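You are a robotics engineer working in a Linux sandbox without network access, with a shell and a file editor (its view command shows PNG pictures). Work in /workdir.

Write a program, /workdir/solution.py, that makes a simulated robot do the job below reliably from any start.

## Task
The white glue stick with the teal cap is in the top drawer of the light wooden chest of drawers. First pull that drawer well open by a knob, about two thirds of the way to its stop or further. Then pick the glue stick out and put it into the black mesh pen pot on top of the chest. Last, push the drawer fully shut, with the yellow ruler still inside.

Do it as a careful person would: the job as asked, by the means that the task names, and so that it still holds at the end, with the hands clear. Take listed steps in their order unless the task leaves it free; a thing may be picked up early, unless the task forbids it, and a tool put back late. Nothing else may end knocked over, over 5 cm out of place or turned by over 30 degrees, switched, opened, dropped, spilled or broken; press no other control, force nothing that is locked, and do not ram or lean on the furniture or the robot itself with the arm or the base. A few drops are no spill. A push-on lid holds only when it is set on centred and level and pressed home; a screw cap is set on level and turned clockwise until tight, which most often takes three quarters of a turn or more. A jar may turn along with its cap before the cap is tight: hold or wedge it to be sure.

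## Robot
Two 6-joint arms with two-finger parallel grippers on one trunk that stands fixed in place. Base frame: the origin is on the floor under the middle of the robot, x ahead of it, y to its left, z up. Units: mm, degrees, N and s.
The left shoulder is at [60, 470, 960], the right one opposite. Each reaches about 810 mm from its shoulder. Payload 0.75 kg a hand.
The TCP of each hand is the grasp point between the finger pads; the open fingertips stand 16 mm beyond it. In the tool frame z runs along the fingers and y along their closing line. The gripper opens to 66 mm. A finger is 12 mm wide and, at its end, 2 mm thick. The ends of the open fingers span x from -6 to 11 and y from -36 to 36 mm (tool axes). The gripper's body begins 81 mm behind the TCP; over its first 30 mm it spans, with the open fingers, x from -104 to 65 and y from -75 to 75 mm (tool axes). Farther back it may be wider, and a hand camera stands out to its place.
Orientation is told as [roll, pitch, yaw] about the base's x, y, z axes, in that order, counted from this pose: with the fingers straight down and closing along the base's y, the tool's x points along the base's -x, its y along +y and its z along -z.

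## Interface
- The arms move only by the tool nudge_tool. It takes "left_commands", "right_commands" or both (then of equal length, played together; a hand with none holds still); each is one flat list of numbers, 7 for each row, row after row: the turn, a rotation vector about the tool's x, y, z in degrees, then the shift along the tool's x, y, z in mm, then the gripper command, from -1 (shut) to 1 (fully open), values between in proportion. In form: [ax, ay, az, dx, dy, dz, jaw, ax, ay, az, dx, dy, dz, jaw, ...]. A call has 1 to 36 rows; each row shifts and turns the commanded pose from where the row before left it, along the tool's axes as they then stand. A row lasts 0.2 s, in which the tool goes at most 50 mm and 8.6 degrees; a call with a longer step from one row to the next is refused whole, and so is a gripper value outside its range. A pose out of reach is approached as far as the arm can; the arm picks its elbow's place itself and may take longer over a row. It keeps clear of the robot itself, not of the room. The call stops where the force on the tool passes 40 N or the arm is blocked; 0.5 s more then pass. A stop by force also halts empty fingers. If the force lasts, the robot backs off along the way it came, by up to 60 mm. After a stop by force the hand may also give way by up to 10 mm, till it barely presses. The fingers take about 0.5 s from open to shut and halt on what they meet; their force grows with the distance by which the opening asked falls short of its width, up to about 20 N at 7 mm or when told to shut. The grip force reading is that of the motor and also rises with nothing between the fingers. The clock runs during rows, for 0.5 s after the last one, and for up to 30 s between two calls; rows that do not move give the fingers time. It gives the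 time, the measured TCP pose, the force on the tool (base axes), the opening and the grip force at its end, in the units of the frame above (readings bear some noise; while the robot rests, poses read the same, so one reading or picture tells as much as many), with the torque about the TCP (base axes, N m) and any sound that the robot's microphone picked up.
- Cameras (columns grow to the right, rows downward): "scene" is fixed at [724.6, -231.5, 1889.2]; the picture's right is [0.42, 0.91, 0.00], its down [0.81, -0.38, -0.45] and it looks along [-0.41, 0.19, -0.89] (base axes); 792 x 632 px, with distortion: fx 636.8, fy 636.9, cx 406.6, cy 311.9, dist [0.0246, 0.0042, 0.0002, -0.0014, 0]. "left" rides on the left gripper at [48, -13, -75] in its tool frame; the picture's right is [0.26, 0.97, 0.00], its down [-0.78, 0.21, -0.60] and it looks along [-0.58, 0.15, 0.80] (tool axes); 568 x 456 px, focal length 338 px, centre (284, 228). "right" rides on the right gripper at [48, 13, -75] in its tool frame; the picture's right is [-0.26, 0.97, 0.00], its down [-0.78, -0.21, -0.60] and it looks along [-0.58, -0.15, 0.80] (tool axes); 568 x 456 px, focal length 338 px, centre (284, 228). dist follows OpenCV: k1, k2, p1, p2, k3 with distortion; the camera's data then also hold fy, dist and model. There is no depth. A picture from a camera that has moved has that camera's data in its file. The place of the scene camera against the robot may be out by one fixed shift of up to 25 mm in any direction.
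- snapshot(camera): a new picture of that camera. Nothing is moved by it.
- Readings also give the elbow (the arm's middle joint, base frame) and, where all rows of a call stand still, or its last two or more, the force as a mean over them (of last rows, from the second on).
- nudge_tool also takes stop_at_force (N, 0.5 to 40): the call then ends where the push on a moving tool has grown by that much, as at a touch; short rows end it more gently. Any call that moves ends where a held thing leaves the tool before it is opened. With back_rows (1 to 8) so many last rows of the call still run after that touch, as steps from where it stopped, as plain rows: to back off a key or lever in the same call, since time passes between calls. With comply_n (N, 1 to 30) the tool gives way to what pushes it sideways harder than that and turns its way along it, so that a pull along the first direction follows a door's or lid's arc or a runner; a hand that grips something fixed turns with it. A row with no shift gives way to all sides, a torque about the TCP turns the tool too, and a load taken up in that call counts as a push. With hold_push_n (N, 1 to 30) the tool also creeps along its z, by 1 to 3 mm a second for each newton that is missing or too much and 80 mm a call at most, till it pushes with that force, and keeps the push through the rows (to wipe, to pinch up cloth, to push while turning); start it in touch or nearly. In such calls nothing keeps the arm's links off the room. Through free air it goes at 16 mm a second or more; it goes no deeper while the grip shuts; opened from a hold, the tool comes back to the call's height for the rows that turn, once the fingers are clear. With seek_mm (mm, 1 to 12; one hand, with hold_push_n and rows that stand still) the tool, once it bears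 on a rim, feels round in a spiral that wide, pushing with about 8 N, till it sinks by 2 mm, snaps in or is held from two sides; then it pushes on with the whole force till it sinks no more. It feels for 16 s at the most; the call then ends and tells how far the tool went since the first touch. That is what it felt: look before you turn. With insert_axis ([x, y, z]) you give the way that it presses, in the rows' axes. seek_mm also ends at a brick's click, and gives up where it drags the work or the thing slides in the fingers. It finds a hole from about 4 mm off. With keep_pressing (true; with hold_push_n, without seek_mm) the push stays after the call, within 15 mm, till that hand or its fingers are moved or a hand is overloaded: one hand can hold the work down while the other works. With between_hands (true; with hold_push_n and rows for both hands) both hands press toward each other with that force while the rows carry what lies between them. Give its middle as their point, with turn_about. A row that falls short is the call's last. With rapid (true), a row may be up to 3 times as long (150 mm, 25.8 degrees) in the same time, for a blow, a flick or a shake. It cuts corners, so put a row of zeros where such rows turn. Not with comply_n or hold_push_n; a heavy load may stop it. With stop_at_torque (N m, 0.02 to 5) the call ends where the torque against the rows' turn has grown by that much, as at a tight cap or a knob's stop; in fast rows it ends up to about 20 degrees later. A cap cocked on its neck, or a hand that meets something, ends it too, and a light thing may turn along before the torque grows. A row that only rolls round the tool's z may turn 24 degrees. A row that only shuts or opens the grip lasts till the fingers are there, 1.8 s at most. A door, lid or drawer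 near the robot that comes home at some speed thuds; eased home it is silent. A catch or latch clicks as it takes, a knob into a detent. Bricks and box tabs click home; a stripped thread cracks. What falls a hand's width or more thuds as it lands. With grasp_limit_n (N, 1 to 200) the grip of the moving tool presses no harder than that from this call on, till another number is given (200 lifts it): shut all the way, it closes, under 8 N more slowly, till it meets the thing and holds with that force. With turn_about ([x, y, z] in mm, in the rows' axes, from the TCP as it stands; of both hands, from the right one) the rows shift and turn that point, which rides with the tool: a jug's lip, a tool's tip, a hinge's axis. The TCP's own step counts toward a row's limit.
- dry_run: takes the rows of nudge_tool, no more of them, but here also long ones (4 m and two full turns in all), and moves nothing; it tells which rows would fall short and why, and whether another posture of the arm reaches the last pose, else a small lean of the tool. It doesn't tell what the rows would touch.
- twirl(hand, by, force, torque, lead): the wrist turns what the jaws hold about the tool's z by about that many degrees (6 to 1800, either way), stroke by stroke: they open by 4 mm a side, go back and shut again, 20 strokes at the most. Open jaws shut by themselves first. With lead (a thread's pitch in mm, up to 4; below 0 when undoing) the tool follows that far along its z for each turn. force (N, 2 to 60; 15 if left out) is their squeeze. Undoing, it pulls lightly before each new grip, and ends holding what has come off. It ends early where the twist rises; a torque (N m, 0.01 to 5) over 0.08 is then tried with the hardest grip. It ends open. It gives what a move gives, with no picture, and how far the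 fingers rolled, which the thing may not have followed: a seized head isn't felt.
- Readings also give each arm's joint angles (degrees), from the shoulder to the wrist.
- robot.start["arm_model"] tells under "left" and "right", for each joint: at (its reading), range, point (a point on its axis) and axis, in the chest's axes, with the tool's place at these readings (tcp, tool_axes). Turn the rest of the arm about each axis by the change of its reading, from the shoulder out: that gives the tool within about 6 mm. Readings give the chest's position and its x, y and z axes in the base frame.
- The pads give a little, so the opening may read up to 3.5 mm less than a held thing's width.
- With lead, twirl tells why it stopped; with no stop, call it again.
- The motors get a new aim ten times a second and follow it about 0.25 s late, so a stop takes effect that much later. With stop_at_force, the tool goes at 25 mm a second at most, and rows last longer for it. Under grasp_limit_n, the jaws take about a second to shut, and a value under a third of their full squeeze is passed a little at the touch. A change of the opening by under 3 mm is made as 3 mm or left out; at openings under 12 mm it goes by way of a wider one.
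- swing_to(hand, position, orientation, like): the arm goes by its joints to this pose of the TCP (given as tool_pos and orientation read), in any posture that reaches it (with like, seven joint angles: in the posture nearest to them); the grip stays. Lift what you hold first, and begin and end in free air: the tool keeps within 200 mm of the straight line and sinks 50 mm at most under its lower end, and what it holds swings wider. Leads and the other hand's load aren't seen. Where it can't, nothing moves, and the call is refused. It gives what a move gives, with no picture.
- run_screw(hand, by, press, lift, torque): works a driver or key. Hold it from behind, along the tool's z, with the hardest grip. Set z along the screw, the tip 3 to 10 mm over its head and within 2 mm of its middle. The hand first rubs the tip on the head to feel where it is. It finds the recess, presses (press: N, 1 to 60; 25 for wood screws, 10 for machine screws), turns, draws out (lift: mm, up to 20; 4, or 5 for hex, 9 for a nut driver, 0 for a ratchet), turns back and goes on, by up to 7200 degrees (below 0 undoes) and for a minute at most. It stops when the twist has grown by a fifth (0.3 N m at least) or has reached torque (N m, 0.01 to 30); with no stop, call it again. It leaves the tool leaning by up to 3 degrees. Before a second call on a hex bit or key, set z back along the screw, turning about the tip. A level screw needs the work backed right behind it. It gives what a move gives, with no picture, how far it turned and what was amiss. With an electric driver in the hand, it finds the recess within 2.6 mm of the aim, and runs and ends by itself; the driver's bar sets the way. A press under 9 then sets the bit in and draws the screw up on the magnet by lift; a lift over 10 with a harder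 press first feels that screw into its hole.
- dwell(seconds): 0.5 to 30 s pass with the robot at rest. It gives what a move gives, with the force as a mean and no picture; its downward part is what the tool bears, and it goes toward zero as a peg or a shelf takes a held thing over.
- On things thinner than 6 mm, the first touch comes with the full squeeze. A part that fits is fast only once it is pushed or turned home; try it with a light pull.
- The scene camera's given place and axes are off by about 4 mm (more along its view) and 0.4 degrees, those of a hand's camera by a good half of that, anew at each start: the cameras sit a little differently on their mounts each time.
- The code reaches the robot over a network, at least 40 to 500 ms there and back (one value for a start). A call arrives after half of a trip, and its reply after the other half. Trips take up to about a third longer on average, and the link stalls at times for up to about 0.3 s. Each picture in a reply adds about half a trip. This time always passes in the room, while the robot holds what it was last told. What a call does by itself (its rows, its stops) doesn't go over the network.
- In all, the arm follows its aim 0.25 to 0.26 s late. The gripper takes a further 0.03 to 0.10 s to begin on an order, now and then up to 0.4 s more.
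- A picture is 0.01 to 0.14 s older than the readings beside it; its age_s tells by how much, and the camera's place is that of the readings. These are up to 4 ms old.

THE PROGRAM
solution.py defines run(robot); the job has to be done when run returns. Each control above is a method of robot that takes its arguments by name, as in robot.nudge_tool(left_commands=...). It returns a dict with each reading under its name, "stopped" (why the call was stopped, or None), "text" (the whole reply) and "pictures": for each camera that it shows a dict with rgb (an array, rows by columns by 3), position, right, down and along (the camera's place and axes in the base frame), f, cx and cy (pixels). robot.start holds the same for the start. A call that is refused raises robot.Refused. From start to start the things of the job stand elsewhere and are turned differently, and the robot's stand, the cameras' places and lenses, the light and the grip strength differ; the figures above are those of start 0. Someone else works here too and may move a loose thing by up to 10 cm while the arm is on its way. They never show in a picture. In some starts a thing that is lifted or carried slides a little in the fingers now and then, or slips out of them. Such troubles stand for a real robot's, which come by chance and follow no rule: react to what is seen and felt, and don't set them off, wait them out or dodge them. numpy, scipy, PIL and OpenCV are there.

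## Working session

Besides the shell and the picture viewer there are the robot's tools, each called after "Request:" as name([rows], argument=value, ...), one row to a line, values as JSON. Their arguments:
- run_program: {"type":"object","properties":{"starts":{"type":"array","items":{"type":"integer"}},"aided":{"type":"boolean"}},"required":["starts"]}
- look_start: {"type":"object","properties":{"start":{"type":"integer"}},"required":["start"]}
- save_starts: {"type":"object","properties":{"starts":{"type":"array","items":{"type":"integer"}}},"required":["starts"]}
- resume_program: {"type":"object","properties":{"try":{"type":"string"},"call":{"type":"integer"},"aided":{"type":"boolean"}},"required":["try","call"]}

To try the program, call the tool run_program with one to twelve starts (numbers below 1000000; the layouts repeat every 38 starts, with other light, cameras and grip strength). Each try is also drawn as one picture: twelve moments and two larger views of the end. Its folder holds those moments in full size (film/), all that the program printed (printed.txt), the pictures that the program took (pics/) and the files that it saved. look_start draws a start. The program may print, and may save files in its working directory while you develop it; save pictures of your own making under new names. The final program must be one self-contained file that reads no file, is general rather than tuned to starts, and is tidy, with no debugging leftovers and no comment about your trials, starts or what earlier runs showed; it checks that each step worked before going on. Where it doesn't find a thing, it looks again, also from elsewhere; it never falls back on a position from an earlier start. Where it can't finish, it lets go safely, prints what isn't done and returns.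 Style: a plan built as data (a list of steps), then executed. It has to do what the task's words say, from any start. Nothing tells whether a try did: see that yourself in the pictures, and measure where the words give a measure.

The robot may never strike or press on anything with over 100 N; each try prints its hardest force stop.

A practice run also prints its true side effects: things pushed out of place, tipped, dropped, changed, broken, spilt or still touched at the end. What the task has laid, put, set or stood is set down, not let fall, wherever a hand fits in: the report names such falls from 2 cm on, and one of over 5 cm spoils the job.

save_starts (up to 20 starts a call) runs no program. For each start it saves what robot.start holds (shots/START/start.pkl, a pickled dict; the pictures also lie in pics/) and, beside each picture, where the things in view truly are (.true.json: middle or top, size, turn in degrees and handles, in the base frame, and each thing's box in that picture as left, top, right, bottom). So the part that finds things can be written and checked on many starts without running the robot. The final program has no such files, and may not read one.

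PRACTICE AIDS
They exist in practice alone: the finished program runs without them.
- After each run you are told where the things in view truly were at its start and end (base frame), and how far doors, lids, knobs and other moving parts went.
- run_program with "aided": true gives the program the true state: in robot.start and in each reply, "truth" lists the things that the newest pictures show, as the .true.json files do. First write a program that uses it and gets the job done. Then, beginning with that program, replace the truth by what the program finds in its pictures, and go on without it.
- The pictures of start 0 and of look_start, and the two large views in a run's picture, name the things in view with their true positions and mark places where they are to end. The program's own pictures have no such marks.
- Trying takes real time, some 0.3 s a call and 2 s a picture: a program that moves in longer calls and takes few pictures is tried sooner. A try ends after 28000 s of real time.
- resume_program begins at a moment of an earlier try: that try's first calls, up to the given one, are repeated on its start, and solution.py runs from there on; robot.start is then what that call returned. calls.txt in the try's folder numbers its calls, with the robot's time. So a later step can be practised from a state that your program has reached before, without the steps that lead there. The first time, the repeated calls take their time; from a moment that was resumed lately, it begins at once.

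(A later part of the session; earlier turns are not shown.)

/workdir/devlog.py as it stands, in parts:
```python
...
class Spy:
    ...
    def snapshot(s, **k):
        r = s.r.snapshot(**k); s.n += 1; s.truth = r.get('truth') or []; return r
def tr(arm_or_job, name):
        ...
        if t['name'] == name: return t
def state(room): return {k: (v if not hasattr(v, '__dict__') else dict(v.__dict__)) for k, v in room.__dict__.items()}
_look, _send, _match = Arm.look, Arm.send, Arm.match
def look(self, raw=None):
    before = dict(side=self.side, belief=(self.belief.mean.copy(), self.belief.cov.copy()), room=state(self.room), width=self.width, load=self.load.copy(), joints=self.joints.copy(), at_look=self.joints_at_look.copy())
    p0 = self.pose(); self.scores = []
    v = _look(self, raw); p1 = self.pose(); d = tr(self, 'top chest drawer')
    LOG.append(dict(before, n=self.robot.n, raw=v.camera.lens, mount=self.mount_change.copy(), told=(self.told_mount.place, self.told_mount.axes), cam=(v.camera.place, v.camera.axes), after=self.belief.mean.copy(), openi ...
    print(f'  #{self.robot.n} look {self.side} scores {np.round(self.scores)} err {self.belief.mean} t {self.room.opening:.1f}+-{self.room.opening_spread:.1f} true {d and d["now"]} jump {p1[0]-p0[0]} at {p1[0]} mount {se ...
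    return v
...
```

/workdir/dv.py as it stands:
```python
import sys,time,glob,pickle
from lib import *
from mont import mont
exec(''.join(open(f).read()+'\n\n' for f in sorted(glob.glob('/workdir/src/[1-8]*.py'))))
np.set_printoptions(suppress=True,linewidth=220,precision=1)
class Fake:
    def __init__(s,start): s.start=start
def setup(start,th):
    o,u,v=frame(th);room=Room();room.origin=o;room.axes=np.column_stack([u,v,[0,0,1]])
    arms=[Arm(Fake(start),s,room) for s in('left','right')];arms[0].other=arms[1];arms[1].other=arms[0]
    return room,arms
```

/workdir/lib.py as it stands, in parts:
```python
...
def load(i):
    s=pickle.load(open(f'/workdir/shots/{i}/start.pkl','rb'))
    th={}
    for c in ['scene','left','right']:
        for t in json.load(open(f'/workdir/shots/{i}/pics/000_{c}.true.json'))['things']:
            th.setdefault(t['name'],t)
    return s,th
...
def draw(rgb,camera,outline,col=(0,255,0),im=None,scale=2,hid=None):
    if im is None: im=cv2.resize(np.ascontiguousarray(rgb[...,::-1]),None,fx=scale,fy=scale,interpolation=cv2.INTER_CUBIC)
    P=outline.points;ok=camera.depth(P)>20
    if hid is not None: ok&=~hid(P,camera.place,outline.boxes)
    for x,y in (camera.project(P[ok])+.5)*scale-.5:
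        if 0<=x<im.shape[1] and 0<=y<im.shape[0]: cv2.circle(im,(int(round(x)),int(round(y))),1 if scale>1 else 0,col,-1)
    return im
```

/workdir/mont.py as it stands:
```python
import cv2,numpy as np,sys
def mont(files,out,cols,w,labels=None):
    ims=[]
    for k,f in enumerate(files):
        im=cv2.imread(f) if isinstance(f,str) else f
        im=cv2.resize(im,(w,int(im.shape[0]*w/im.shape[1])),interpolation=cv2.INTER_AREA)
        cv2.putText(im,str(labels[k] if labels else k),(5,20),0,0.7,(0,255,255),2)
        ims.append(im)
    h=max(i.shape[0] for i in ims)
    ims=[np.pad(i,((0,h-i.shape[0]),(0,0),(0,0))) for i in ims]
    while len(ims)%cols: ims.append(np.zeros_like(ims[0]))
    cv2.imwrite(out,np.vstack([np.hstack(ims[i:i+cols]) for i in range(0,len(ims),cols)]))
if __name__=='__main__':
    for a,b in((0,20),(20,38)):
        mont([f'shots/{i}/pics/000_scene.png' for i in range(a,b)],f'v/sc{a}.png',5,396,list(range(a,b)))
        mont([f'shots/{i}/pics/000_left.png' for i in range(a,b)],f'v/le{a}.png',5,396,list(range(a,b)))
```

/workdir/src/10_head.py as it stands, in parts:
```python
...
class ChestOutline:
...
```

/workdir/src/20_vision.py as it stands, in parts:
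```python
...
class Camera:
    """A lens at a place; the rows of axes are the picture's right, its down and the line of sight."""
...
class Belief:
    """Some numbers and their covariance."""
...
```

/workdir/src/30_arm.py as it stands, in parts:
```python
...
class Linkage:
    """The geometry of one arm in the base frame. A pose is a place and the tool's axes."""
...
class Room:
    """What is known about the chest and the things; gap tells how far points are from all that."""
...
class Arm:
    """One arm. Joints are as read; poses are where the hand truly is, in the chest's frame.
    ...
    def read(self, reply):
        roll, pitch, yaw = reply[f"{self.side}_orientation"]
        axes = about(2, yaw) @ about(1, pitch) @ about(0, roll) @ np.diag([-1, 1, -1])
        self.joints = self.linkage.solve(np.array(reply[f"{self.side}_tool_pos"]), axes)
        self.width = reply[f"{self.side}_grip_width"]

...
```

```bash
cd /workdir; cut -c1-230 runs/007_start4/printed.txt | head -90
```

```text
> find_chest []
  #0 look left scores [140. 140.] err [-0.4 -0.4 -0.2  3.1 -1.4  0.6 -4.1 -7.7 -0.7] t 0.0+-1.0 true 0.0 jump [ 3.5 -5.   3.2] at [ 245.2 -405.9 1188.8] mount [-2.4  2.   3. ] 76
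  #0 look right scores [23. 23.] err [ 0.  -0.2 -0.2  3.3 -1.2  0.3 -1.2 -0.3  0. ] t 0.0+-1.0 true 0.0 jump [-11.6  -5.2   1.9] at [ 702.7   95.3 1160.3] mount [ 0.8 -0.3  1.2] 81
< find_chest None cpu 16.9
> widest_opening []
< widest_opening 343.0 cpu 0.0
> stroke [265]
> plan_stroke [265]
< plan_stroke ['left', 0, array([-0.8,  0.3, -0.5]), np.float64(265.0)] cpu 0.4
> grip_knob ['left', 0, array([-0.8,  0.3, -0.5])]
> park ['right']
  #1 l 4 at [ 245.1 -406.1 1188. ] lag [0.1 0.3 0.8] q [ 49   0  65   0 115  49] F [-0.4  2.2  2.2] w 65.9 0.1 T 18.7
  #2 l 32 at [  81.8 -225.5  838.9] lag [ 0.7 -2.9 -5.5] q [ 49  42  93 -79  61 -18] F [-0.4  2.7  4.3] w 65.9 0.0 T 25.7
  #3 look left scores [84. 82.] err [ -0.6  -0.4   0.1   3.4  -1.5  -0.3  -0.1 -12.5   1.2] t 0.0+-1.0 true 0.0 jump [ 2.7 -7.5 -1.5] at [  84.5 -233.1  837.4] mount [-2.4  1.9  2.9] 77
  #4 l 7 at [  37.1 -214.3  799. ] lag [-2.3  0.1 -1.5] q [ 43  49  87 -85  56 -18] F [ 0.6 -7.7  5.6] w 65.9 0.1 T 29.0
  #5 l 2 at [  33.7 -210.8  802.4] lag [-2.7 -0.3 -0.3] q [ 43  49  86 -85  56 -19] F [  1.6 -14.2   4.9] w 65.9 0.1 T 30.0
  #6 l 1 at [  33.2 -210.9  802.4] lag [-2.5 -0.6  1. ] q [ 43  49  86 -85  56 -18] F [ 1.4 -6.8  3.7] w 65.9 0.0 T 30.8
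  #7 l 1 at [  33.1 -211.1  802.5] lag [-2.3 -0.6  2.1] q [ 43  49  86 -85  56 -18] F [ 0.1 -8.8  4.6] w 65.9 0.1 T 31.6
  #8 look left scores [50. 47.] err [ -0.7  -0.3   0.2   3.4  -1.6  -0.4   0.5 -13.4   1.4] t 0.0+-1.0 true 0.0 jump [-0.1 -1.3 -0.6] at [  33.  -212.4  801.9] mount [-2.4  1.9  2.8] 79
  #9 l 4 at [   1.7 -200.2  786.7] lag [-3.4 -0.3 -0.9] q [ 39  54  80 -86  54 -20] F [  6.8 -18.5   9.4] w 65.9 0.0 T 34.0
  #10 l 1 at [   1.6 -197.9  785.5] lag [-4.3 -2.1 -2.7] q [ 39  54  80 -87  54 -19] F [ 4.2 -1.8  5.6] w 65.9 0.1 T 34.8
  #11 l 1 at [   1.7 -198.1  784.7] lag [-5.5 -3.7 -3.6] q [ 39  54  80 -87  54 -20] F [ 3.4 -3.5  4.4] w 65.9 0.1 T 35.6
  #12 l 1 at [   1.7 -198.7  783.5] lag [-6.5 -4.7 -3.4] q [ 39  54  80 -86  53 -20] F [ 3.5 -2.1  4.6] w 65.9 0.1 T 36.4
  #13 l 1 at [   1.6 -199.3  783. ] lag [-7.4 -5.1 -2.6] q [ 39  54  80 -86  54 -20] F [ 3.  -2.9  4.9] w 65.9 0.1 T 37.2
  #14 l 4 at [   1.7 -198.   783.4] lag [-7.6 -6.5 -3. ] q [ 39  54  80 -87  53 -20] F [1.3 4.6 3.2] w 30.4 32.9 T 38.8
> drag ['left', np.float64(265.0)]
  #15 l 8 at [  41.2 -198.8  784. ] lag [13.  -5.6 -3.6] q [ 44  54  81 -84  57 -18] F [-14.2  31.6  -0.6] w 30.4 33.2 T 41.0
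  #16 l 8 at [ 100.3 -199.3  784. ] lag [13.9 -5.1 -3.6] q [ 51  54  80 -80  62 -18] F [-15.2   5.7   0.9] w 30.4 32.9 T 43.2
  #17 l 8 at [ 154.9 -199.9  783.7] lag [19.3 -4.5 -3.3] q [ 57  56  77 -74  68 -19] F [-17.8   3.7   0.6] w 30.4 33.0 T 45.4
  #18 l 8 at [ 210.3 -200.   783.4] lag [23.8 -4.4 -3.1] q [ 63  58  71 -69  74 -20] F [-19.7  -5.3   3.5] w 30.4 33.3 T 47.5
  #19 l 6 at [ 249.6 -200.4  783.3] lag [25.9 -4.  -2.9] q [ 67  61  64 -67  79 -21] F [-20.5 -12.2   5.9] w 30.4 33.1 T 49.3
  #20 l 1 at [ 254.5 -200.3  783.4] lag [27.  -4.1 -3. ] q [ 68  62  64 -66  80 -22] F [-21.2 -14.8   5.1] w 30.4 33.0 T 50.1
  #21 l 1 at [ 259.5 -200.2  783.2] lag [28.  -4.2 -2.8] q [ 68  62  63 -66  80 -22] F [-22.3 -13.1   5.6] w 30.4 33.1 T 51.1
  #22 l 1 at [ 267.5 -200.1  783.5] lag [26.  -4.3 -3.1] q [ 69  63  61 -65  81 -22] F [-22.5 -13.7   5.4] w 30.4 32.8 T 51.9
> let_go ['left']
  #23 l 3 at [ 268.  -199.8  783.4] lag [-0.4 -0.3  0.1] q [ 69  63  61 -65  82 -22] F [ -7.4 -12.2   3.1] w 30.4 32.8 T 53.2
  #24 l 4 at [ 268.7 -199.7  783.6] lag [-1.2 -0.4 -0.1] q [ 69  63  61 -65  82 -23] F [ -7.4 -15.1   5.1] w 65.5 0.1 T 54.8
  #25 l 5 at [ 315.2 -217.4  796.6] lag [ 2.7  3.1 16. ] q [ 74  63  58 -62  88 -24] F [-4.6 -4.7 -4.8] w 65.5 0.0 T 56.4
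  #26 look left scores [55. 57.] err [ -0.6  -0.3   0.1   3.   -1.6  -0.1   0.9 -13.6   1.5] t 264.0+-2.5 true 265.1 jump [0.7 0.8 1.2] at [ 315.9 -216.6  797.8] mount [-2.4  1.9  2.8] 79
< stroke None cpu 3.3
> park ['left']
  #27 l 10 at [ 257.6 -260.5 1026.7] lag [-5.7 -2.1 14.7] q [ 62  31  58 -33 100 -17] F [ 5.3 14.9  0.3] w 65.5 0.0 T 60.1
  #28 l 19 at [  49.2 -565.6 1158.7] lag [ 2.4 -2.9  2.1] q [  0 -18  90   0 109  -1] F [-8.1  9.1  6.4] w 65.5 0.0 T 64.5
> park ['right']
> view_of ['left', array([  94., -170.,  780.]), 330]
  #30 l 13 at [  95.9 -324.   977.3] lag [-0.  -0.1 -5.5] q [ 18   7 103  28  58 -11] F [-1.8  0.4  5.5] w 65.5 0.1 T 68.0
  #31 look left scores [114. 113.] err [ -1.1  -0.3   0.1   2.6  -2.1   0.    0.1 -15.8   1.2] t 264.4+-1.8 true 265.1 jump [-6.5 -2.8 -0.5] at [  89.5 -326.8  976.8] mount [-2.4  1.9  2.8] 79
< view_of <<run_path>.View object at 0x7fb74ed8be30> cpu 1.0
> view_of ['left', array([ 94.4, 100. , 780. ]), 400]
  #32 l 7 at [ 136.6 -149.8  972.3] lag [-0.2  2.2 -0.6] q [32 28 79 32 40 10] F [  3.9 -16.1   0.1] w 65.5 0.0 T 71.0
  #33 look left scores [111. 107.] err [ -1.2  -0.2   0.2   2.8  -2.   -0.1  -0.8 -16.4   0.8] t 264.5+-1.5 true 265.1 jump [-1.5 -0.8 -1.5] at [ 135.  -150.6  970.8] mount [-2.4  1.9  2.8] 79
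< view_of <<run_path>.View object at 0x7fb74ea7b4d0> cpu 0.9
THING top chest drawer [-169.7   -0.   767. ] {'name': 'top chest drawer', 'centre': [665.0, 29.0, 767.0], 'handles': [[403.0, 51.0, 786.0], [687.0, -233.0, 786.0]], 'moves': 'slides', 'axis': [-0.71, -0.71, 0.0], 'now': 265.1, 's
THING glue stick [-164.  -171.1  779. ] {'name': 'glue stick', 'centre': [540.0, 146.0, 779.0], 'size': [25.0, 24.0, 97.0], 'yaw': 159.0, 'tilt': 0, 'foot_top_z': [730.0, 827.0]}
THING pen pot [-347.2 -113.8  949. ] {'name': 'pen pot', 'centre': [710.0, 235.0, 949.0], 'size': [80.0, 80.0, 98.0], 'yaw': 105.0, 'tilt': 0, 'foot_top_z': [900.0, 998.0]}
THING desk fan vanes [-490.  -219.9 1165. ] {'name': 'desk fan vanes', 'centre': [736.0, 411.0, 1165.0], 'moves': 'turns', 'axis': [0.71, 0.71, 0.0], 'pivot': [755.0, 430.0, 1165.0], 'now': 0.0, 'shut_open': [0.0, 180.0]}
THING desk fan speed dial [-461.7 -219.9  947. ] {'name': 'desk fan speed dial', 'centre': [716.0, 391.0, 947.0], 'handles': [[716.0, 391.0, 946.0]], 'moves': 'turns', 'axis': [0.0, 0.0, -1.0], 'pivot': [716.0, 391.0, 936.0], 'now
THING desk fan [-531.7 -219.2 1099. ] {'name': 'desk fan', 'centre': [766.0, 440.0, 1099.0], 'size': [268.0, 220.0, 399.0], 'yaw': -45.0, 'tilt': 0, 'foot_top_z': [900.0, 1299.0], 'handles': [[762.0, 437.0, 1037.0]]}
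THING dial [-396.7   60.1  948. ] {'name': 'dial', 'centre': [868.0, 147.0, 948.0], 'moves': 'turns', 'axis': [0.0, 0.0, -1.0], 'pivot': [868.0, 147.0, 939.0], 'now': 0.0, 'shut_open': [0.0, 355.0]}
THING kitchen timer [-396.7   60.1  917. ] {'name': 'kitchen timer', 'centre': [868.0, 147.0, 917.0], 'size': [62.0, 62.0, 34.0], 'yaw': -45.0, 'tilt': 0, 'foot_top_z': [900.0, 934.0]}
THING ruler [-380.4   -0.   732. ] {'name': 'ruler', 'centre': [814.0, 178.0, 732.0], 'size': [312.0, 34.0, 3.0], 'yaw': -45.0, 'tilt': 0, 'foot_top_z': [730.0, 733.0]}
> view_of ['left', array([ 108.9, -164.9,  809. ]), 220]
  #34 l 5 at [ 109.5 -244.8  904.6] lag [-3.8 -1.5 13.9] q [25 25 90 28 52 -7] F [-4.9 16.9 -4.7] w 65.5 0.0 T 73.8
  #35 look left scores [69. 63.] err [ -1.3  -0.2   0.1   3.   -2.2   0.1  -0.6 -17.    0.9] t 264.3+-1.4 true 265.1 jump [-0.2  0.2  0.9] at [ 109.3 -244.6  905.5] mount [-2.4  1.9  2.8] 79
< view_of <<run_path>.View object at 0x7fb764931b50> cpu 1.0
> view_of ['left', array([ 108.9, -164.9,  809. ]), 150]
  #36 l 4 at [ 113.8 -205.   867.7] lag [-2.1  4.5 -1.6] q [30 32 88 23 40 11] F [  3.  -14.5   2.1] w 65.5 0.0 T 76.3
  #37 look left scores [43. 52.] err [ -1.5  -0.3   0.2   2.8  -2.    0.   -1.6 -16.7   1.1] t 264.3+-1.4 true 265.1 jump [-3.  -0.9 -0.2] at [ 110.9 -205.9  867.5] mount [-2.4  1.9  2.8] 79
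< view_of <<run_path>.View object at 0x7fb74ede0280> cpu 0.9
> view_of ['left', array([ -74.1, -107.4,  979. ]), 220]
  #38 l 9 at [ -34.5 -203.  1040.8] lag [-1.8 -2.4 25.3] q [15 26 68 26 54 18] F [-0.2  1.8 -7.9] w 65.5 0.0 T 79.7
FAIL the arm did not get to its goal
> stroke [0]
> plan_stroke [0]
< plan_stroke ['left', 0, array([-0.8,  0.3, -0.6]), np.float64(0.0)] cpu 0.6
> grip_knob ['left', 0, array([-0.8,  0.3, -0.6])]
> park ['right']
  #39 l 4 at [ -34.7 -202.7 1043.4] lag [ 0.2 -0.3 -2.6] q [15 26 67 26 54 18] F [-0.1  1.7 -6.4] w 65.5 0.2 T 81.7
  #40 l 20 at [ 312.7 -276.8  919.2] lag [  2.9  -6.7 -19.8] q [ 66  32  73 -24  84  -6] F [-0.6  1.2  3.4] w 65.5 0.1 T 86.4
  #41 l 10 at [ 332.8 -227.7  855.4] lag [  8.9  -4.1 -15.9] q [ 77  51  68 -61  83 -23] F [ -9.4 -16.1   4.2] w 65.5 0.0 T 89.0
  #42 look left scores [83. 85.] err [ -1.1  -0.3   0.1   3.   -2.2  -0.3   2.6 -15.8   1.8] t 263.5+-1.3 true 265.1 jump [8.5 0.7 0.6] at [ 341.3 -227.1  856. ] mount [-2.4  1.9  2.8] 79
  #43 l 7 at [ 298.9 -208.7  812.3] lag [  4.9  -8.7 -22. ] q [ 72  54  70 -63  76 -22] F [2.2 3.3 3.7] w 65.5 0.1 T 92.2
  #44 l 2 at [ 293.5 -211.7  807.1] lag [  6.3  -9.8 -22.8] q [ 71  54  71 -63  75 -21] F [1.7 2.4 4.6] w 65.5 0.0 T 93.2
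  #45 l 1 at [ 293.5 -213.   804.2] lag [  7.7  -9.5 -20.9] q [ 72  55  71 -63  75 -21] F [-2.3 -3.8  3.5] w 65.5 0.1 T 94.0
  #46 l 1 at [ 293.5 -213.6  803.8] lag [  9.1  -8.5 -18.7] q [ 72  55  71 -63  76 -21] F [ -6.8 -10.2   4.4] w 65.5 0.0 T 94.8
  #47 l 1 at [ 295.4 -213.7  805.1] lag [  8.7  -7.3 -17.8] q [ 72  55  71 -63  76 -22] F [ -8.2 -16.    6. ] w 65.5 0.0 T 95.6
  #48 look left scores [46. 45.] err [ -1.1  -0.3   0.1   2.8  -2.2  -0.3   2.3 -16.    1.8] t 263.6+-1.1 true 265.1 jump [-0.6  0.1  0.4] at [ 294.8 -213.6  805.5] mount [-2.4  1.9  2.8] 79
  #49 l 4 at [ 266.6 -200.5  787.1] lag [  6.8  -6.6 -21.3] q [ 68  57  70 -65  72 -21] F [ -3.5 -11.1   6.8] w 65.5 0.1 T 98.0
  #50 l 1 at [ 265.1 -199.8  784.4] lag [  6.   -6.5 -21.9] q [ 68  57  70 -65  72 -21] F [ -3.4 -11.3   5.8] w 65.5 0.1 T 98.8
  #51 l 4 at [ 265.  -198.7  783.6] lag [  6.2  -7.7 -21.1] q [ 68  57  70 -65  72 -21] F [ -6.8 -19.1   7.7] w 30.0 32.6 T 100.5
```

```bash
cd /workdir; cut -c1-200 runs/007_start1/printed.txt | head -120
```

```text
> find_chest []
  #0 look left scores [87. 87.] err [ -1.2  -0.2   0.2   1.4   2.    1.5 -11.   -9.6   0. ] t 0.1+-1.0 true 0.0 jump [-14.2 -17.1   0.6] at [  85.1 -342.1 1185.7] mount [-2.5 -0.9 -1. ] 76
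  #0 look right scores [24. 24.] err [-0.2  0.1  0.1 -1.5  1.   0.9  0.4  0.   0.1] t 0.1+-1.0 true 0.0 jump [ 6.7  1.6 -1. ] at [ 574.6  160.5 1157.4] mount [ 0.9  0.3 -2.7] 68
< find_chest None cpu 18.1
> widest_opening []
< widest_opening 225.0 cpu 0.0
> stroke [235.0]
> plan_stroke [235.0]
< plan_stroke ['left', 0, array([-0.7, -0. , -0.7]), np.float64(215.42223066981907)] cpu 0.3
> grip_knob ['left', 0, array([-0.7, -0. , -0.7])]
> park ['right']
  #1 l 4 at [  84.7 -341.9 1185.8] lag [ 0.3 -0.2 -0.1] q [ 49   5  60   0 116  49] F [ 0.6 -0.6  0.2] w 66.0 0.1 T 19.8
  #2 l 16 at [  69.3 -199.9  862.5] lag [-1.  -1.1 -4.7] q [ 63  41  77 -44  79 120] F [-0.3  4.1  4.7] w 66.0 0.1 T 23.7
  #3 look left scores [104. 106.] err [ -0.7  -0.5   0.2   1.9   1.3   2.1 -14.8 -10.8   1.1] t 0.0+-1.0 true 0.0 jump [2.2 0.1 1.3] at [  71.5 -199.7  863.8] mount [-2.5 -0.9 -1. ] 76
  #4 l 7 at [  28.1 -200.4  815.7] lag [-3.  -2.4 -5.1] q [ 59  45  81 -48  72 122] F [1.5 3.3 5. ] w 66.0 0.0 T 26.9
  #5 l 1 at [  25.7 -201.3  814.6] lag [-2.8 -2.1 -4.3] q [ 58  45  81 -48  72 122] F [1.3 5.1 2.5] w 66.0 0.0 T 27.8
  #6 look left scores [64. 63.] err [ -0.6  -0.5   0.3   1.9   1.4   1.9 -13.6 -10.3   1. ] t 0.0+-1.0 true 0.0 jump [ 1.7 -0.  -0.1] at [  27.4 -201.4  814.5] mount [-2.5 -0.9 -1. ] 76
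  #7 l 5 at [  -2.8 -202.4  788.8] lag [-2.3 -1.1 -6. ] q [ 55  47  83 -51  67 123] F [1.5 3.7 4.2] w 66.0 0.1 T 30.5
  #8 l 1 at [  -4.5 -202.7  785.1] lag [-0.2  0.5 -4.1] q [ 55  48  83 -51  67 123] F [ -1.  -10.6   5.6] w 66.0 0.0 T 31.3
  #9 l 1 at [  -4.  -201.5  785.3] lag [ 1.3  1.  -2.3] q [ 55  48  82 -50  67 123] F [ -4.  -16.5   4.8] w 66.0 0.1 T 32.1
  #10 l 1 at [  -2.8 -200.1  786.9] lag [ 1.7  0.2 -2.1] q [ 55  48  82 -50  68 123] F [ -3.6 -16.6   4.7] w 66.0 0.1 T 33.0
  #11 l 4 at [  -2.7 -201.   786.4] lag [ 1.6  1.1 -1.6] q [ 55  48  82 -50  68 123] F [2.8 4.7 4.8] w 30.8 33.1 T 34.8
> drag ['left', np.float64(215.42223066981907)]
  #12 l 8 at [  36.  -200.8  786.5] lag [22.9  0.8 -1.8] q [ 59  50  78 -48  72 125] F [-18.3 -12.7   1.6] w 30.8 33.1 T 37.0
  #13 l 8 at [  94.2 -200.7  786.3] lag [24.6  0.7 -1.6] q [ 66  53  71 -45  79 126] F [-21.1 -22.6   6.1] w 30.8 32.9 T 39.3
   STOPPED stopped in row 8 (left hand): the force on the tool passed its limit at 40 N (the readings are from after the stop); the commanded pose is now the measured one
  #14 l 8 at [ 154.4 -200.8  786. ] lag [0. 0. 0.] q [ 71  58  61 -41  87 127] F [11.5 13.8 -0.5] w 30.8 32.9 T 41.7
> let_go ['left']
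  #15 l 1 at [ 154.4 -200.8  786. ] lag [0. 0. 0.] q [ 71  58  61 -41  87 127] F [10.4 14.4 -0.8] w 30.8 33.0 T 42.5
  #16 l 4 at [ 152.  -200.6  785.8] lag [ 2.3 -0.2  0.2] q [ 71  58  61 -42  87 126] F [ 6.7 10.  -1.2] w 65.8 0.1 T 44.1
  #17 l 6 at [ 191.1 -198.8  827.1] lag [6.8 0.1 0.1] q [ 75  58  52 -40  96 124] F [-10.6 -15.7   0.2] w 65.8 0.1 T 46.0
  #18 look left scores [28. 26.] err [ -0.8  -0.4   0.3   2.1   1.    1.7 -14.  -10.2   1. ] t 138.1+-4.1 true 156.6 jump [-0.9  0.9 -1.3] at [ 190.2 -197.9  825.8] mount [-2.5 -0.9 -1. ] 76
< stroke None cpu 3.3
> stroke [235.0]
> plan_stroke [235.0]
< plan_stroke ['right', 1, array([-1.,  0.,  0.]), np.float64(235.0)] cpu 0.8
> grip_knob ['right', 1, array([-1.,  0.,  0.])]
> park ['left']
   STOPPED stopped in row 6 (left hand): the force on the tool passed its limit at 40 N (the readings are from after the stop); the commanded pose is now the measured one
  #19 l 25 at [ 146.8 -192.7  890.3] lag [0. 0. 0.] q [ 69  48  56 -36  96 111] F [ -7.4 -17.3   1.4] w 65.8 0.1 T 50.0
FAIL the arm met something
> stroke [235.0]
> plan_stroke [235.0]
< plan_stroke ['right', 1, array([-1.,  0.,  0.]), np.float64(235.0)] cpu 0.8
> grip_knob ['right', 1, array([-1.,  0.,  0.])]
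> park ['left']
  #20 l 23 at [-103.4 -483.4 1242.1] lag [ 4.1 -6.7  3.6] q [ 19 -22  80 -19 102  47] F [-3.8  9.9 11.3] w 65.8 0.1 T 56.5
  #21 l 9 at [-106.7 -517.6 1161.6] lag [ 2.8  0.3 -1.7] q [ -1 -19  90   1 109  -1] F [0.9 0.6 3.5] w 65.8 0.1 T 59.0
  #22 r 4 at [ 574.6  159.7 1157.3] lag [0.1 0.8 0.1] q [  0 -19  91   0 109   0] F [0.4 1.4 0.4] w 66.0 0.0 T 60.4
  #24 r 46 at [235.8 206.7 794.7] lag [ 1.2 -5.2 -6.2] q [   9   56  106  144   75 -160] F [-1.6  2.4  3.6] w 66.0 0.0 T 70.9
  #25 look right scores [31. 30.] err [  1.4   0.1   0.1  -3.9  -0.2   2.1  -8.6 -12.    0.1] t 139.4+-3.9 true 154.2 jump [-14.4 -32.4  -5.4] at [221.4 174.2 789.3] mount [ 0.8  0.5 -2.8] 73
  #26 r 6 at [181.7 195.  783.2] lag [-2.   0.7 -1.8] q [  12   60   96  149   69 -159] F [10.6 -5.2  8.5] w 66.0 0.1 T 73.8
  #27 r 2 at [177.2 199.3 785.1] lag [-0.8  2.8  1.6] q [  11   60   95  149   69 -158] F [ 8.3 -6.4 10.3] w 66.0 0.1 T 74.8
  #28 r 1 at [177.8 200.8 784.9] lag [-0.2  3.4  5.2] q [  11   60   95  149   69 -158] F [ 2.  -2.4  1.9] w 66.0 0.1 T 75.6
  #29 r 1 at [178.8 202.2 784.7] lag [-0.5  2.7  8.9] q [  11   60   95  148   69 -157] F [-4.9  2.  -5.7] w 66.0 0.1 T 76.5
  #30 r 1 at [179.3 202.3 784.8] lag [-1.4  1.8 12.6] q [  11   60   95  148   69 -158] F [-3.7  0.2 -2.6] w 66.0 0.0 T 77.3
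  #31 look right scores [34. 32.] err [  1.3  -0.1  -0.   -4.1  -0.4   2.2 -13.1 -10.7   0.5] t 142.6+-3.0 true 154.2 jump [-5.3  2.2  2.7] at [174.1 204.5 787.5] mount [ 0.8  0.5 -2.8] 73
  #32 r 4 at [145.6 203.7 800.6] lag [-5.5 -0.7  0.9] q [  13   60   89  150   65 -156] F [24.2 -9.9 12.3] w 66.0 0.0 T 79.8
  #33 r 3 at [140.2 205.6 793.2] lag [-4.  -4.9 -3.8] q [  13   62   87  151   65 -156] F [22.1 -6.9 14.8] w 66.0 0.0 T 81.0
  #34 r 2 at [139.9 202.5 788.2] lag [-2.2 -6.  -3.5] q [  14   62   87  150   64 -156] F [12.3 -3.5 10.3] w 66.0 0.0 T 82.0
  #35 r 1 at [140.1 199.8 786.2] lag [-0.6 -4.3 -1.3] q [  14   63   87  150   64 -156] F [-3.3  3.5  1.2] w 66.0 0.0 T 82.9
  #36 r 1 at [140.7 197.5 784.3] lag [ 0.3 -0.4  2.9] q [  14   63   88  150   64 -156] F [-5.4  2.8 -0.9] w 66.0 0.0 T 83.7
  #37 r 4 at [141.4 200.  784.1] lag [-0.4 -2.9  3.1] q [  14   63   88  150   64 -156] F [-11.8   7.6   0.1] w 30.2 32.6 T 85.5
> drag ['right', np.float64(235.0)]
  #38 r 8 at [197.3 199.6 784.4] lag [ 3.7 -2.5  2.8] q [  10   59  100  148   73 -159] F [-22.4  10.3  -3.2] w 30.2 32.7 T 87.8
  #39 r 3 at [220.2 199.4 784.5] lag [ 2.3 -2.3  2.7] q [   8   58  105  147   76 -161] F [-21.3   9.7  -3.9] w 30.2 32.8 T 89.0
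   STOPPED stopped in row 1 (right hand): the force on the tool passed its limit at 40 N (the readings are from after the stop); the commanded pose is now the measured one
  #40 r 1 at [223.1 199.3 784.5] lag [0. 0. 0.] q [   8   58  105  147   76 -161] F [-2.7 -0.1 -0.6] w 30.5 32.9 T 90.1
> let_go ['right']
  #41 r 1 at [223.1 199.3 784.4] lag [0.  0.  0.1] q [   8   58  105  147   76 -161] F [-1.8  0.4  0.8] w 30.5 33.3 T 91.0
  #42 r 4 at [223.1 199.3 784.4] lag [-0.1  0.1  0.1] q [   8   58  105  147   76 -161] F [-1.3  0.4 -1. ] w 66.0 0.0 T 92.6
  #43 r 5 at [283.1 195.9 774.7] lag [-0.1  3.5  9.9] q [   2   57  115  141   84 -165] F [ -6.6   3.7 -14.4] w 66.0 0.0 T 94.2
  #44 look right scores [38. 37.] err [  1.4  -0.   -0.2  -4.    0.    1.6 -13.1  -9.   -0.9] t 215.0+-4.1 true 227.3 jump [-1.1  1.8  0.1] at [282.  197.7 774.8] mount [ 0.8  0.5 -2.9] 73
< stroke None cpu 3.8
> stroke [235.0]
> plan_stroke [235.0]
< plan_stroke ['right', 1, array([-1.,  0.,  0.]), np.float64(235.0)] cpu 0.5
> grip_knob ['right', 1, array([-1.,  0.,  0.])]
> park ['left']
  #45 r 4 at [282.5 197.4 775.5] lag [-0.5  3.8  9.2] q [   2   57  115  141   84 -165] F [ -5.1   3.8 -12.5] w 66.0 0.0 T 97.3
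  #46 r 31 at [313.4 197.8 775.8] lag [0.6 3.2 7.7] q [ -2  56 120 138  87   2] F [ -6.6   3.7 -13.5] w 66.0 0.1 T 104.2
  #47 look right scores [84. 87.] err [  1.2  -0.   -0.2  -2.7   1.2   2.4 -12.9 -12.   -0.8] t 216.5+-2.5 true 227.3 jump [1.3 2.3 4.2] at [314.7 200.1 780. ] mount [ 0.8  0.5 -2.9] 73
  #48 r 6 at [260.1 202.1 783.6] lag [-3.9  2.5  8.3] q [  3  56 111 142  79   7] F [ 5.7 -2.9 -5.9] w 66.0 0.0 T 107.2
  #49 r 1 at [254.3 202.3 786.4] lag [-2.7  1.1  5.5] q [  4  56 111 142  79   7] F [ 5.7 -3.4 -1.9] w 66.0 0.1 T 108.0
  #50 r 1 at [253.7 202.5 786.8] lag [-0.9 -0.4  2.2] q [  4  56 110 142  79   6] F [ 2.3 -1.2  1.3] w 66.0 0.1 T 108.8
  #51 r 1 at [253.2 202.  787.1] lag [ 1.4 -1.3 -1.4] q [  4  56 110 142  79   6] F [-1.5  3.2 -0.7] w 66.0 0.0 T 109.7
  #52 r 1 at [253.8 201.3 787.7] lag [ 3.2 -1.6 -5.6] q [  4  56 111 142  79   6] F [-5.6  5.3  1.1] w 66.0 0.1 T 110.5
  #53 look right scores [74. 63.] err [  1.2  -0.2  -0.3  -2.8   1.    2.5 -13.3 -12.6  -0.6] t 217.9+-1.8 true 227.3 jump [-1.1  0.1  1.4] at [252.6 201.4 789.1] mount [ 0.8  0.5 -2.9] 73
  #54 r 4 at [220.3 200.5 783.8] lag [-0.1 -0.9 -6.4] q [  8  58 105 146  75   9] F [17.5 -7.6 12.6] w 66.0 0.0 T 113.1
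  #55 r 1 at [218.3 201.3 783.7] lag [-1.6 -1.2 -6.6] q [  8  58 104 145  74   9] F [22.1 -9.9 13.6] w 65.8 0.1 T 113.9
  #56 r 1 at [217.3 201.5 783.4] lag [-2.  -1.8 -6.5] q [  8  58 104 145  74   9] F [20.8 -9.9 14.3] w 65.8 0.0 T 114.7
  #57 r 4 at [216.2 202.9 783.1] lag [-0.9 -3.1 -6.2] q [  8  58 103 145  74   8] F [13.5 -5.4  9.4] w 30.5 33.5 T 116.6
> drag ['right', np.float64(235.0)]
  #58 r 1 at [216.3 202.8 783.3] lag [ 5.  -3.  -6.4] q [  8  58 103 145  74   8] F [-8.2  5.1  1.9] w 30.5 32.6 T 117.4
  #59 r 1 at [219.9 202.7 783.3] lag [ 7.3 -2.9 -6.4] q [  7  58 104 145  75   8] F [-20.5   9.8  -0.8] w 30.8 33.3 T 118.2
   STOPPED stopped in row 1 (right hand): the force on the tool passed its limit at 40 N (the readings are from after the stop); the commanded pose is now the measured one
  #60 r 1 at [220.6 202.4 783.3] lag [0. 0. 0.] q [  8  58 105 146  75   8] F [ 1.4 -1.3  0.1] w 30.8 32.8 T 119.3
> let_go ['right']
  #61 r 1 at [220.6 202.4 783.2] lag [ 0.1 -0.1  0.1] q [  8  58 104 146  75   8] F [-2.3 -0.6 -0.3] w 30.8 33.1 T 120.2
  #62 r 4 at [220.9 203.2 783.3] lag [-0.3 -0.9  0. ] q [  7  58 104 146  75   8] F [-0.6  0.8 -0.3] w 65.8 0.0 T 121.8
  #63 r 6 at [280.8 198.3 773.5] lag [-0.2  3.4  9.4] q [  2  57 115 141  82   4] F [ -6.8   5.5 -14.3] w 65.8 0.0 T 123.6
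  #64 look right scores [ 90. 102.] err [  1.1  -0.1  -0.4  -2.8   0.9   2.7 -13.2 -13.9  -1.7] t 227.1+-2.0 true 227.2 jump [ 0.  -0.7 -1.8] at [280.8 197.6 771.6] mount [ 0.8  0.5 -2.9] 73
< stroke None cpu 3.4
> park ['left']
> park ['right']
  #65 r 34 at [ 561.8  145.9 1154.5] lag [-1.6  0.4  5. ] q [ -1 -20  92   1 108  -1] F [-1.1  0.8 -8.1] w 65.8 0.0 T 132.3
> view_of ['left', array([  57.1, -170. ,  780. ]), 330]
  #67 l 4 at [-116.4 -547.8 1171.7] lag [ 3.8 -1.5  2.4] q [  3 -29  97 -13 100  -6] F [-6.3  4.6 10.7] w 65.8 0.0 T 134.2
  #68 l 15 at [  17.2 -316.8  972.8] lag [ 0.5 -1.1 -5. ] q [ 25  -3 116  31  57 -23] F [-0.9  0.6  6.5] w 65.8 0.1 T 137.8
  #69 look left scores [89. 89.] err [ -0.6  -0.3   0.6   1.3   1.9   2.  -14.8 -11.2   1.4] t 226.5+-1.7 true 227.2 jump [ 0.6 -5.6 -3. ] at [  17.8 -322.4  969.7] mount [-2.3 -0.9 -1.3] 80
< view_of <<run_path>.View object at 0x7f21b89ad2b0> cpu 1.2
> view_of ['left', array([ 56.5, 100. , 780. ]), 400]
  #70 l 11 at [  57.8 -100.6 1018.9] lag [2.1 1.7 1.2] q [40 31 59 18 65 18] F [  2.1 -22.5  -6.5] w 65.8 0.1 T 141.8
  #71 look left scores [122. 121.] err [ -0.6  -0.2   0.6   1.5   1.6   1.9 -14.9 -11.    1.2] t 227.0+-1.4 true 227.2 jump [ 0.8  1.  -0.7] at [  58.6  -99.6 1018.1] mount [-2.3 -0.9 -1.3] 80
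< view_of <<run_path>.View object at 0x7f21b89adfd0> cpu 0.9
THING top chest drawer [-170.1    0.4  767. ] {'name': 'top chest drawer', 'centre': [551.0, -15.0, 767.0], 'handles': [[288.0, 7.0, 786.0], [573.0, -277.0, 786.0]], 'moves': 'slides', 'axis': [-0.71,
THING pen pot [-291.   -45.6  949. ] {'name': 'pen pot', 'centre': [604.0, 103.0, 949.0], 'size': [80.0, 80.0, 98.0], 'yaw': -83.0, 'tilt': 0, 'foot_top_z': [900.0, 998.0]}
THING desk fan vanes [-452.2 -219.6 1165. ] {'name': 'desk fan vanes', 'centre': [595.0, 340.0, 1165.0], 'moves': 'turns', 'axis': [0.71, 0.71, 0.0], 'pivot': [614.0, 359.0, 1165.0], 'now': 0.0, 'shut
THING desk fan [-493.9 -220.3 1099. ] {'name': 'desk fan', 'centre': [624.0, 370.0, 1099.0], 'size': [268.0, 220.0, 399.0], 'yaw': -45.0, 'tilt': 0, 'foot_top_z': [900.0, 1299.0], 'handles': [[621.0, 
THING desk fan speed dial [-423.9 -219.6  947. ] {'name': 'desk fan speed dial', 'centre': [575.0, 320.0, 947.0], 'handles': [[575.0, 320.0, 946.0]], 'moves': 'turns', 'axis': [0.0, 0.0, -1.0], 'pivot
```

```bash
cd /workdir; grep -h "THING glue\|THING ruler\|THING pen" runs/007_start*/printed.txt | cut -c1-200
cat >> dv.py <<'EOF'
def logs(run): return pickle.load(open(f'/workdir/runs/{run}/log.pkl','rb'))
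def rebuild(e):
    room=Room();room.__dict__.update({k:v for k,v in e['room'].items() if not isinstance(v,dict)})
    a=Arm.__new__(Arm);a.side=e['side'];a.room=room;a.linkage=Linkage(a.side);a.belief=Belief(*e['belief']);a.width=e['width'];a.load=e['load'];a.joints=e['joints'];a.joints_at_look=e['at_look']
    a.told_mount=Camera(e['raw'],*e['told']);a.mount_change=e['mount'];a.mount_score=1000;a.checked=True
    return a
def truth(e,name):
    for t in e['truth']:
        if t['name']==name: return t
def gam(rgb,g=.7): return (255*(rgb/255)**g).astype(np.uint8)
EOF
cat > ov.py <<'EOF'
from dv import *
ims=[];lab=[]
for spec in sys.argv[1:]:
    run,ns=spec.split(':')
    for e in logs(run):
        if e['side']!='scene' and (ns=='all' or str(e['n']) in ns.split(',')):
            ims.append(draw(gam(e['raw']['rgb']),Camera(e['raw'],*e['cam']),ChestOutline(e['opening']),hid=hidden));lab.append(f"{run[4:]} {e['n']}")
c=2 if len(ims)<=4 else 3 if len(ims)<=9 else 4
mont(ims,'v/a.png',c,1900//c,lab)
EOF
python3 ov.py 007_start4:3,8,26,48 007_start1:6,18,31,53,64
```

```text
THING pen pot [-291.   -45.6  949. ] {'name': 'pen pot', 'centre': [604.0, 103.0, 949.0], 'size': [80.0, 80.0, 98.0], 'yaw': -83.0, 'tilt': 0, 'foot_top_z': [900.0, 998.0]}
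THING glue stick [-91.6  10.3 779. ] {'name': 'glue stick', 'centre': [618.0, -174.0, 779.0], 'size': [25.0, 24.0, 97.0], 'yaw': 46.0, 'tilt': 0, 'foot_top_z': [730.0, 827.0]}
THING pen pot [-321.4 -187.   949. ] {'name': 'pen pot', 'centre': [641.0, 128.0, 949.0], 'size': [80.0, 80.0, 98.0], 'yaw': 79.0, 'tilt': 0, 'foot_top_z': [900.0, 998.0]}
THING ruler [-231.6  122.   732. ] {'name': 'ruler', 'centre': [796.0, -154.0, 732.0], 'size': [312.0, 34.0, 3.0], 'yaw': -45.0, 'tilt': 0, 'foot_top_z': [730.0, 733.0]}
THING glue stick [-164.  -171.1  779. ] {'name': 'glue stick', 'centre': [540.0, 146.0, 779.0], 'size': [25.0, 24.0, 97.0], 'yaw': 159.0, 'tilt': 0, 'foot_top_z': [730.0, 827.0]}
THING pen pot [-347.2 -113.8  949. ] {'name': 'pen pot', 'centre': [710.0, 235.0, 949.0], 'size': [80.0, 80.0, 98.0], 'yaw': 105.0, 'tilt': 0, 'foot_top_z': [900.0, 998.0]}
THING ruler [-380.4   -0.   732. ] {'name': 'ruler', 'centre': [814.0, 178.0, 732.0], 'size': [312.0, 34.0, 3.0], 'yaw': -45.0, 'tilt': 0, 'foot_top_z': [730.0, 733.0]}
```

View /workdir/v/a.png

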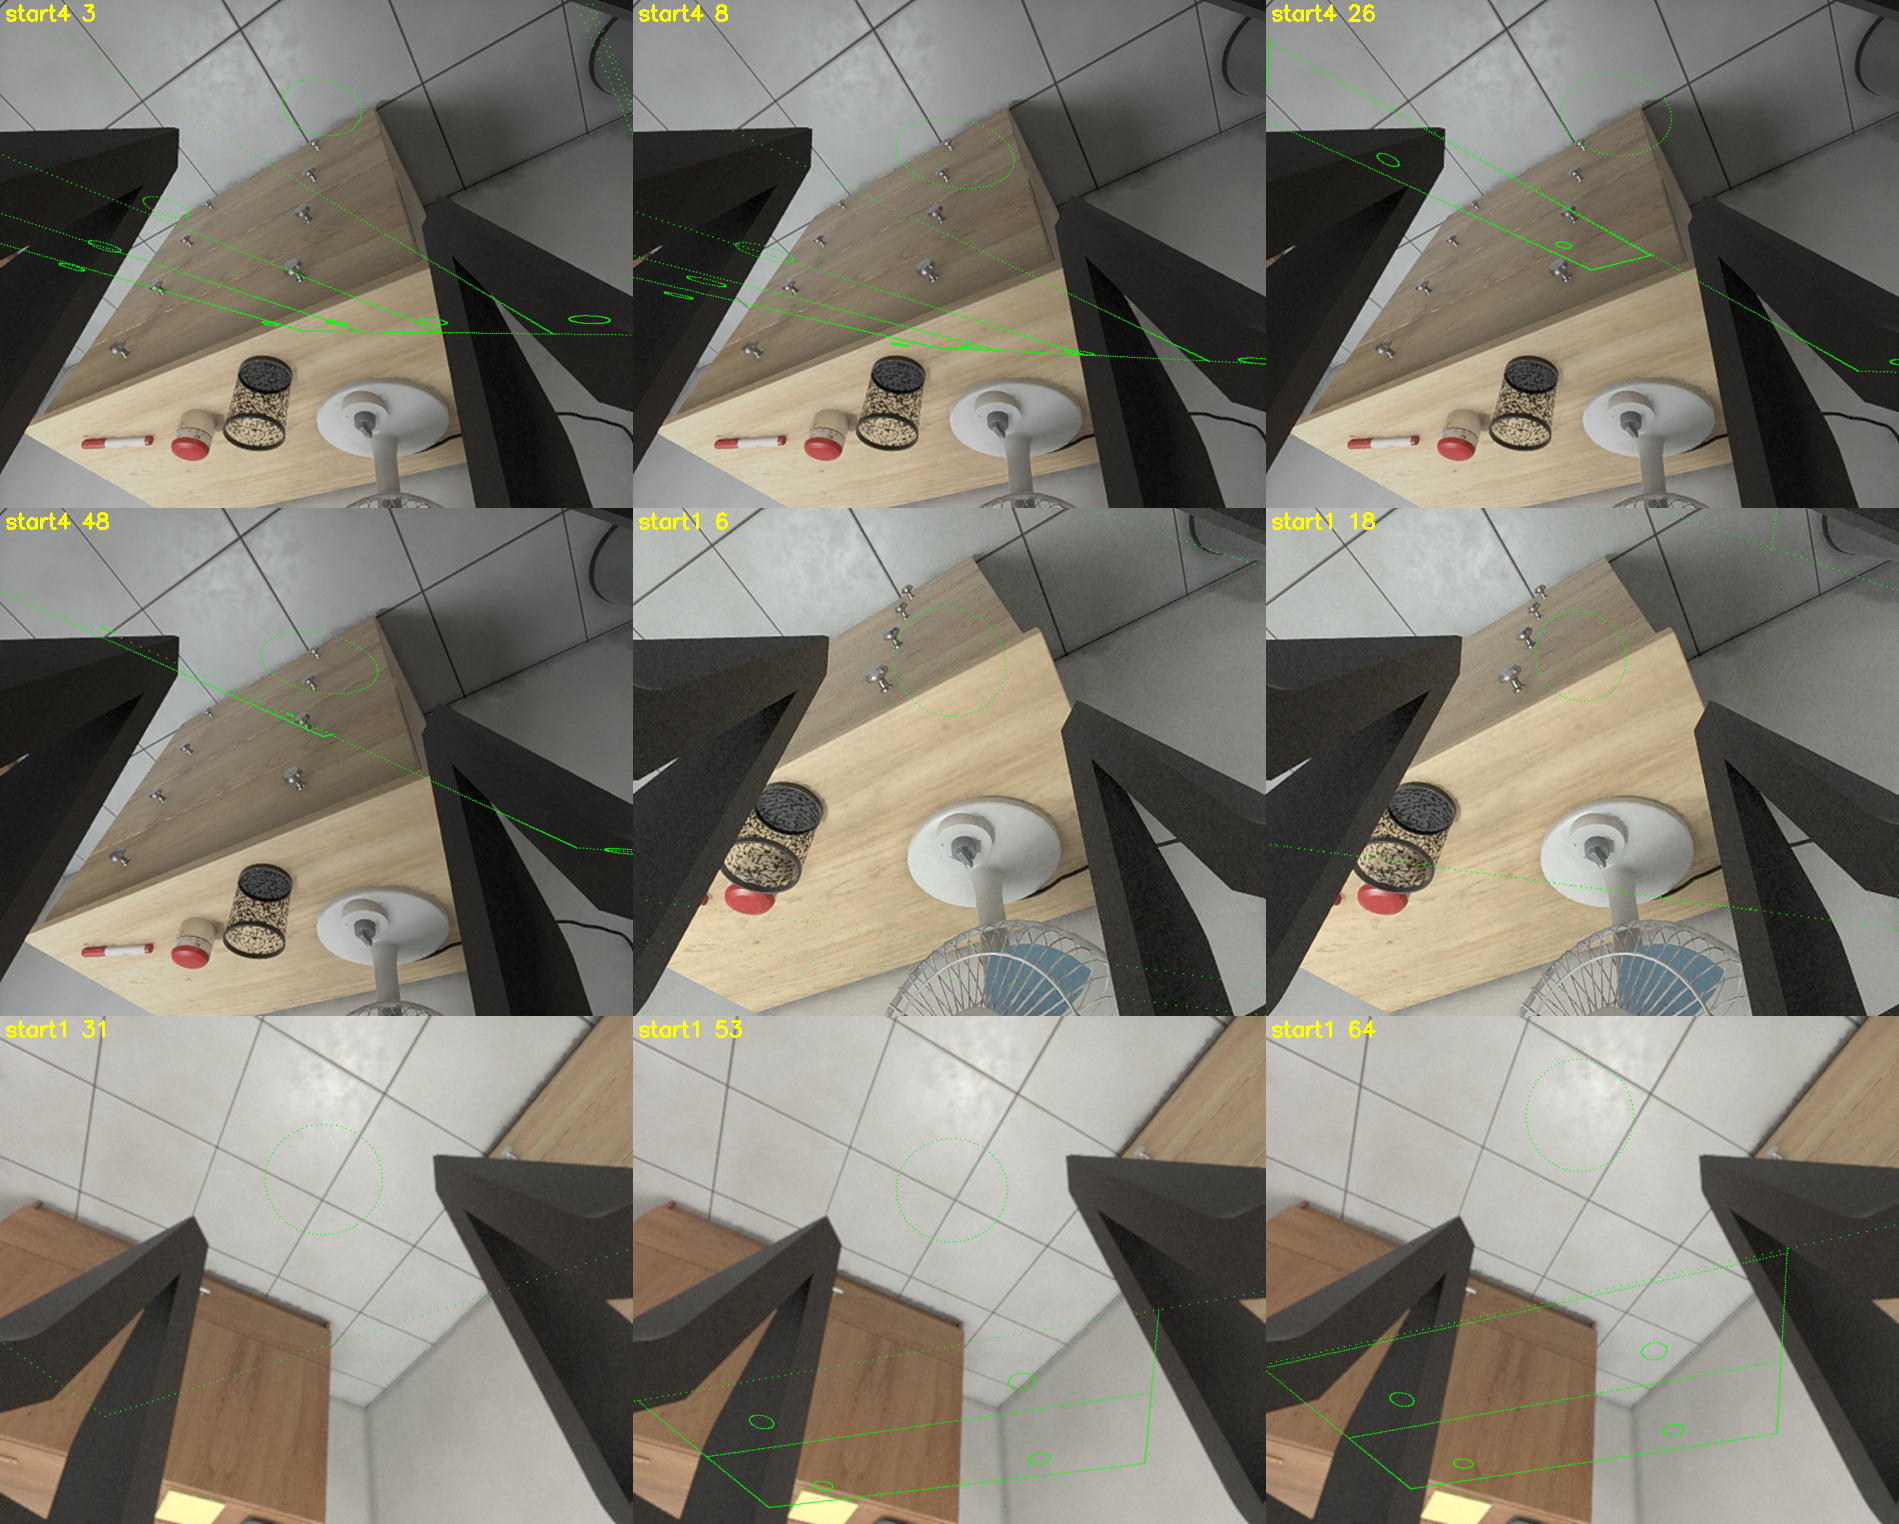

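```bash
cd /workdir; ls runs/007_start4/pics | head -20; cat runs/007_start4/pics/003_left.json; python3 - <<'EOF'
d=open('/workdir/dv.py').read()
d=d.replace("def logs(run): return pickle.load(open(f'/workdir/runs/{run}/log.pkl','rb'))","""def logs(run):
    L=pickle.load(open(f'/workdir/runs/{run}/log.pkl','rb'))
    for e in L:
        if 'n' in e:
            f=f"/workdir/runs/{run}/pics/{e['n']:03d}_{e['side']}"
            if run[:3]=='007':
                j=json.load(open(f+'.json'));e['raw']=dict(e['raw'],**{k:np.array(j[k]) for k in ('position','right','down','along')})
            e['raw']['rgb']=cv2.imread(f+'.png')[...,::-1].copy()
    return L""")
open('/workdir/dv.py','w').write(d)
d=open('/workdir/devlog.py').read()
d=d.replace("s.truth = r.get('truth') or []; return r","s.truth = r.get('truth') or []; s.raw = r['pictures'][k['camera']]; return r")
d=d.replace("raw=v.camera.lens,","raw=slim(raw or self.robot.raw),").replace("def state(","def slim(raw): return {k: v for k, v in raw.items() if k != 'rgb'}\ndef state(")
open('/workdir/devlog.py','w').write(d)
EOF
python3 ov.py 007_start4:3,8,26,48 007_start1:6,18,31,53,64
```

```text
000_left.json
000_left.png
000_right.json
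000_right.png
000_scene.json
000_scene.png
005_left.json
005_left.png
011_left.json
011_left.png
033_left.json
033_left.png
037_scene.json
037_scene.png
039_left.json
039_left.png
042_left.json
042_left.png
044_left.json
044_left.pngcat: runs/007_start4/pics/003_left.json: No such file or directory
Traceback (most recent call last):
  File "/workdir/ov.py", line 5, in <module>
    for e in logs(run):
             ~~~~^^^^^
  File "/workdir/dv.py", line 18, in logs
    j=json.load(open(f+'.json'));e['raw']=dict(e['raw'],**{k:np.array(j[k]) for k in ('position','right','down','along')})
                ~~~~^^^^^^^^^^^
FileNotFoundError: [Errno 2] No such file or directory: '/workdir/runs/007_start4/pics/003_left.json'
```

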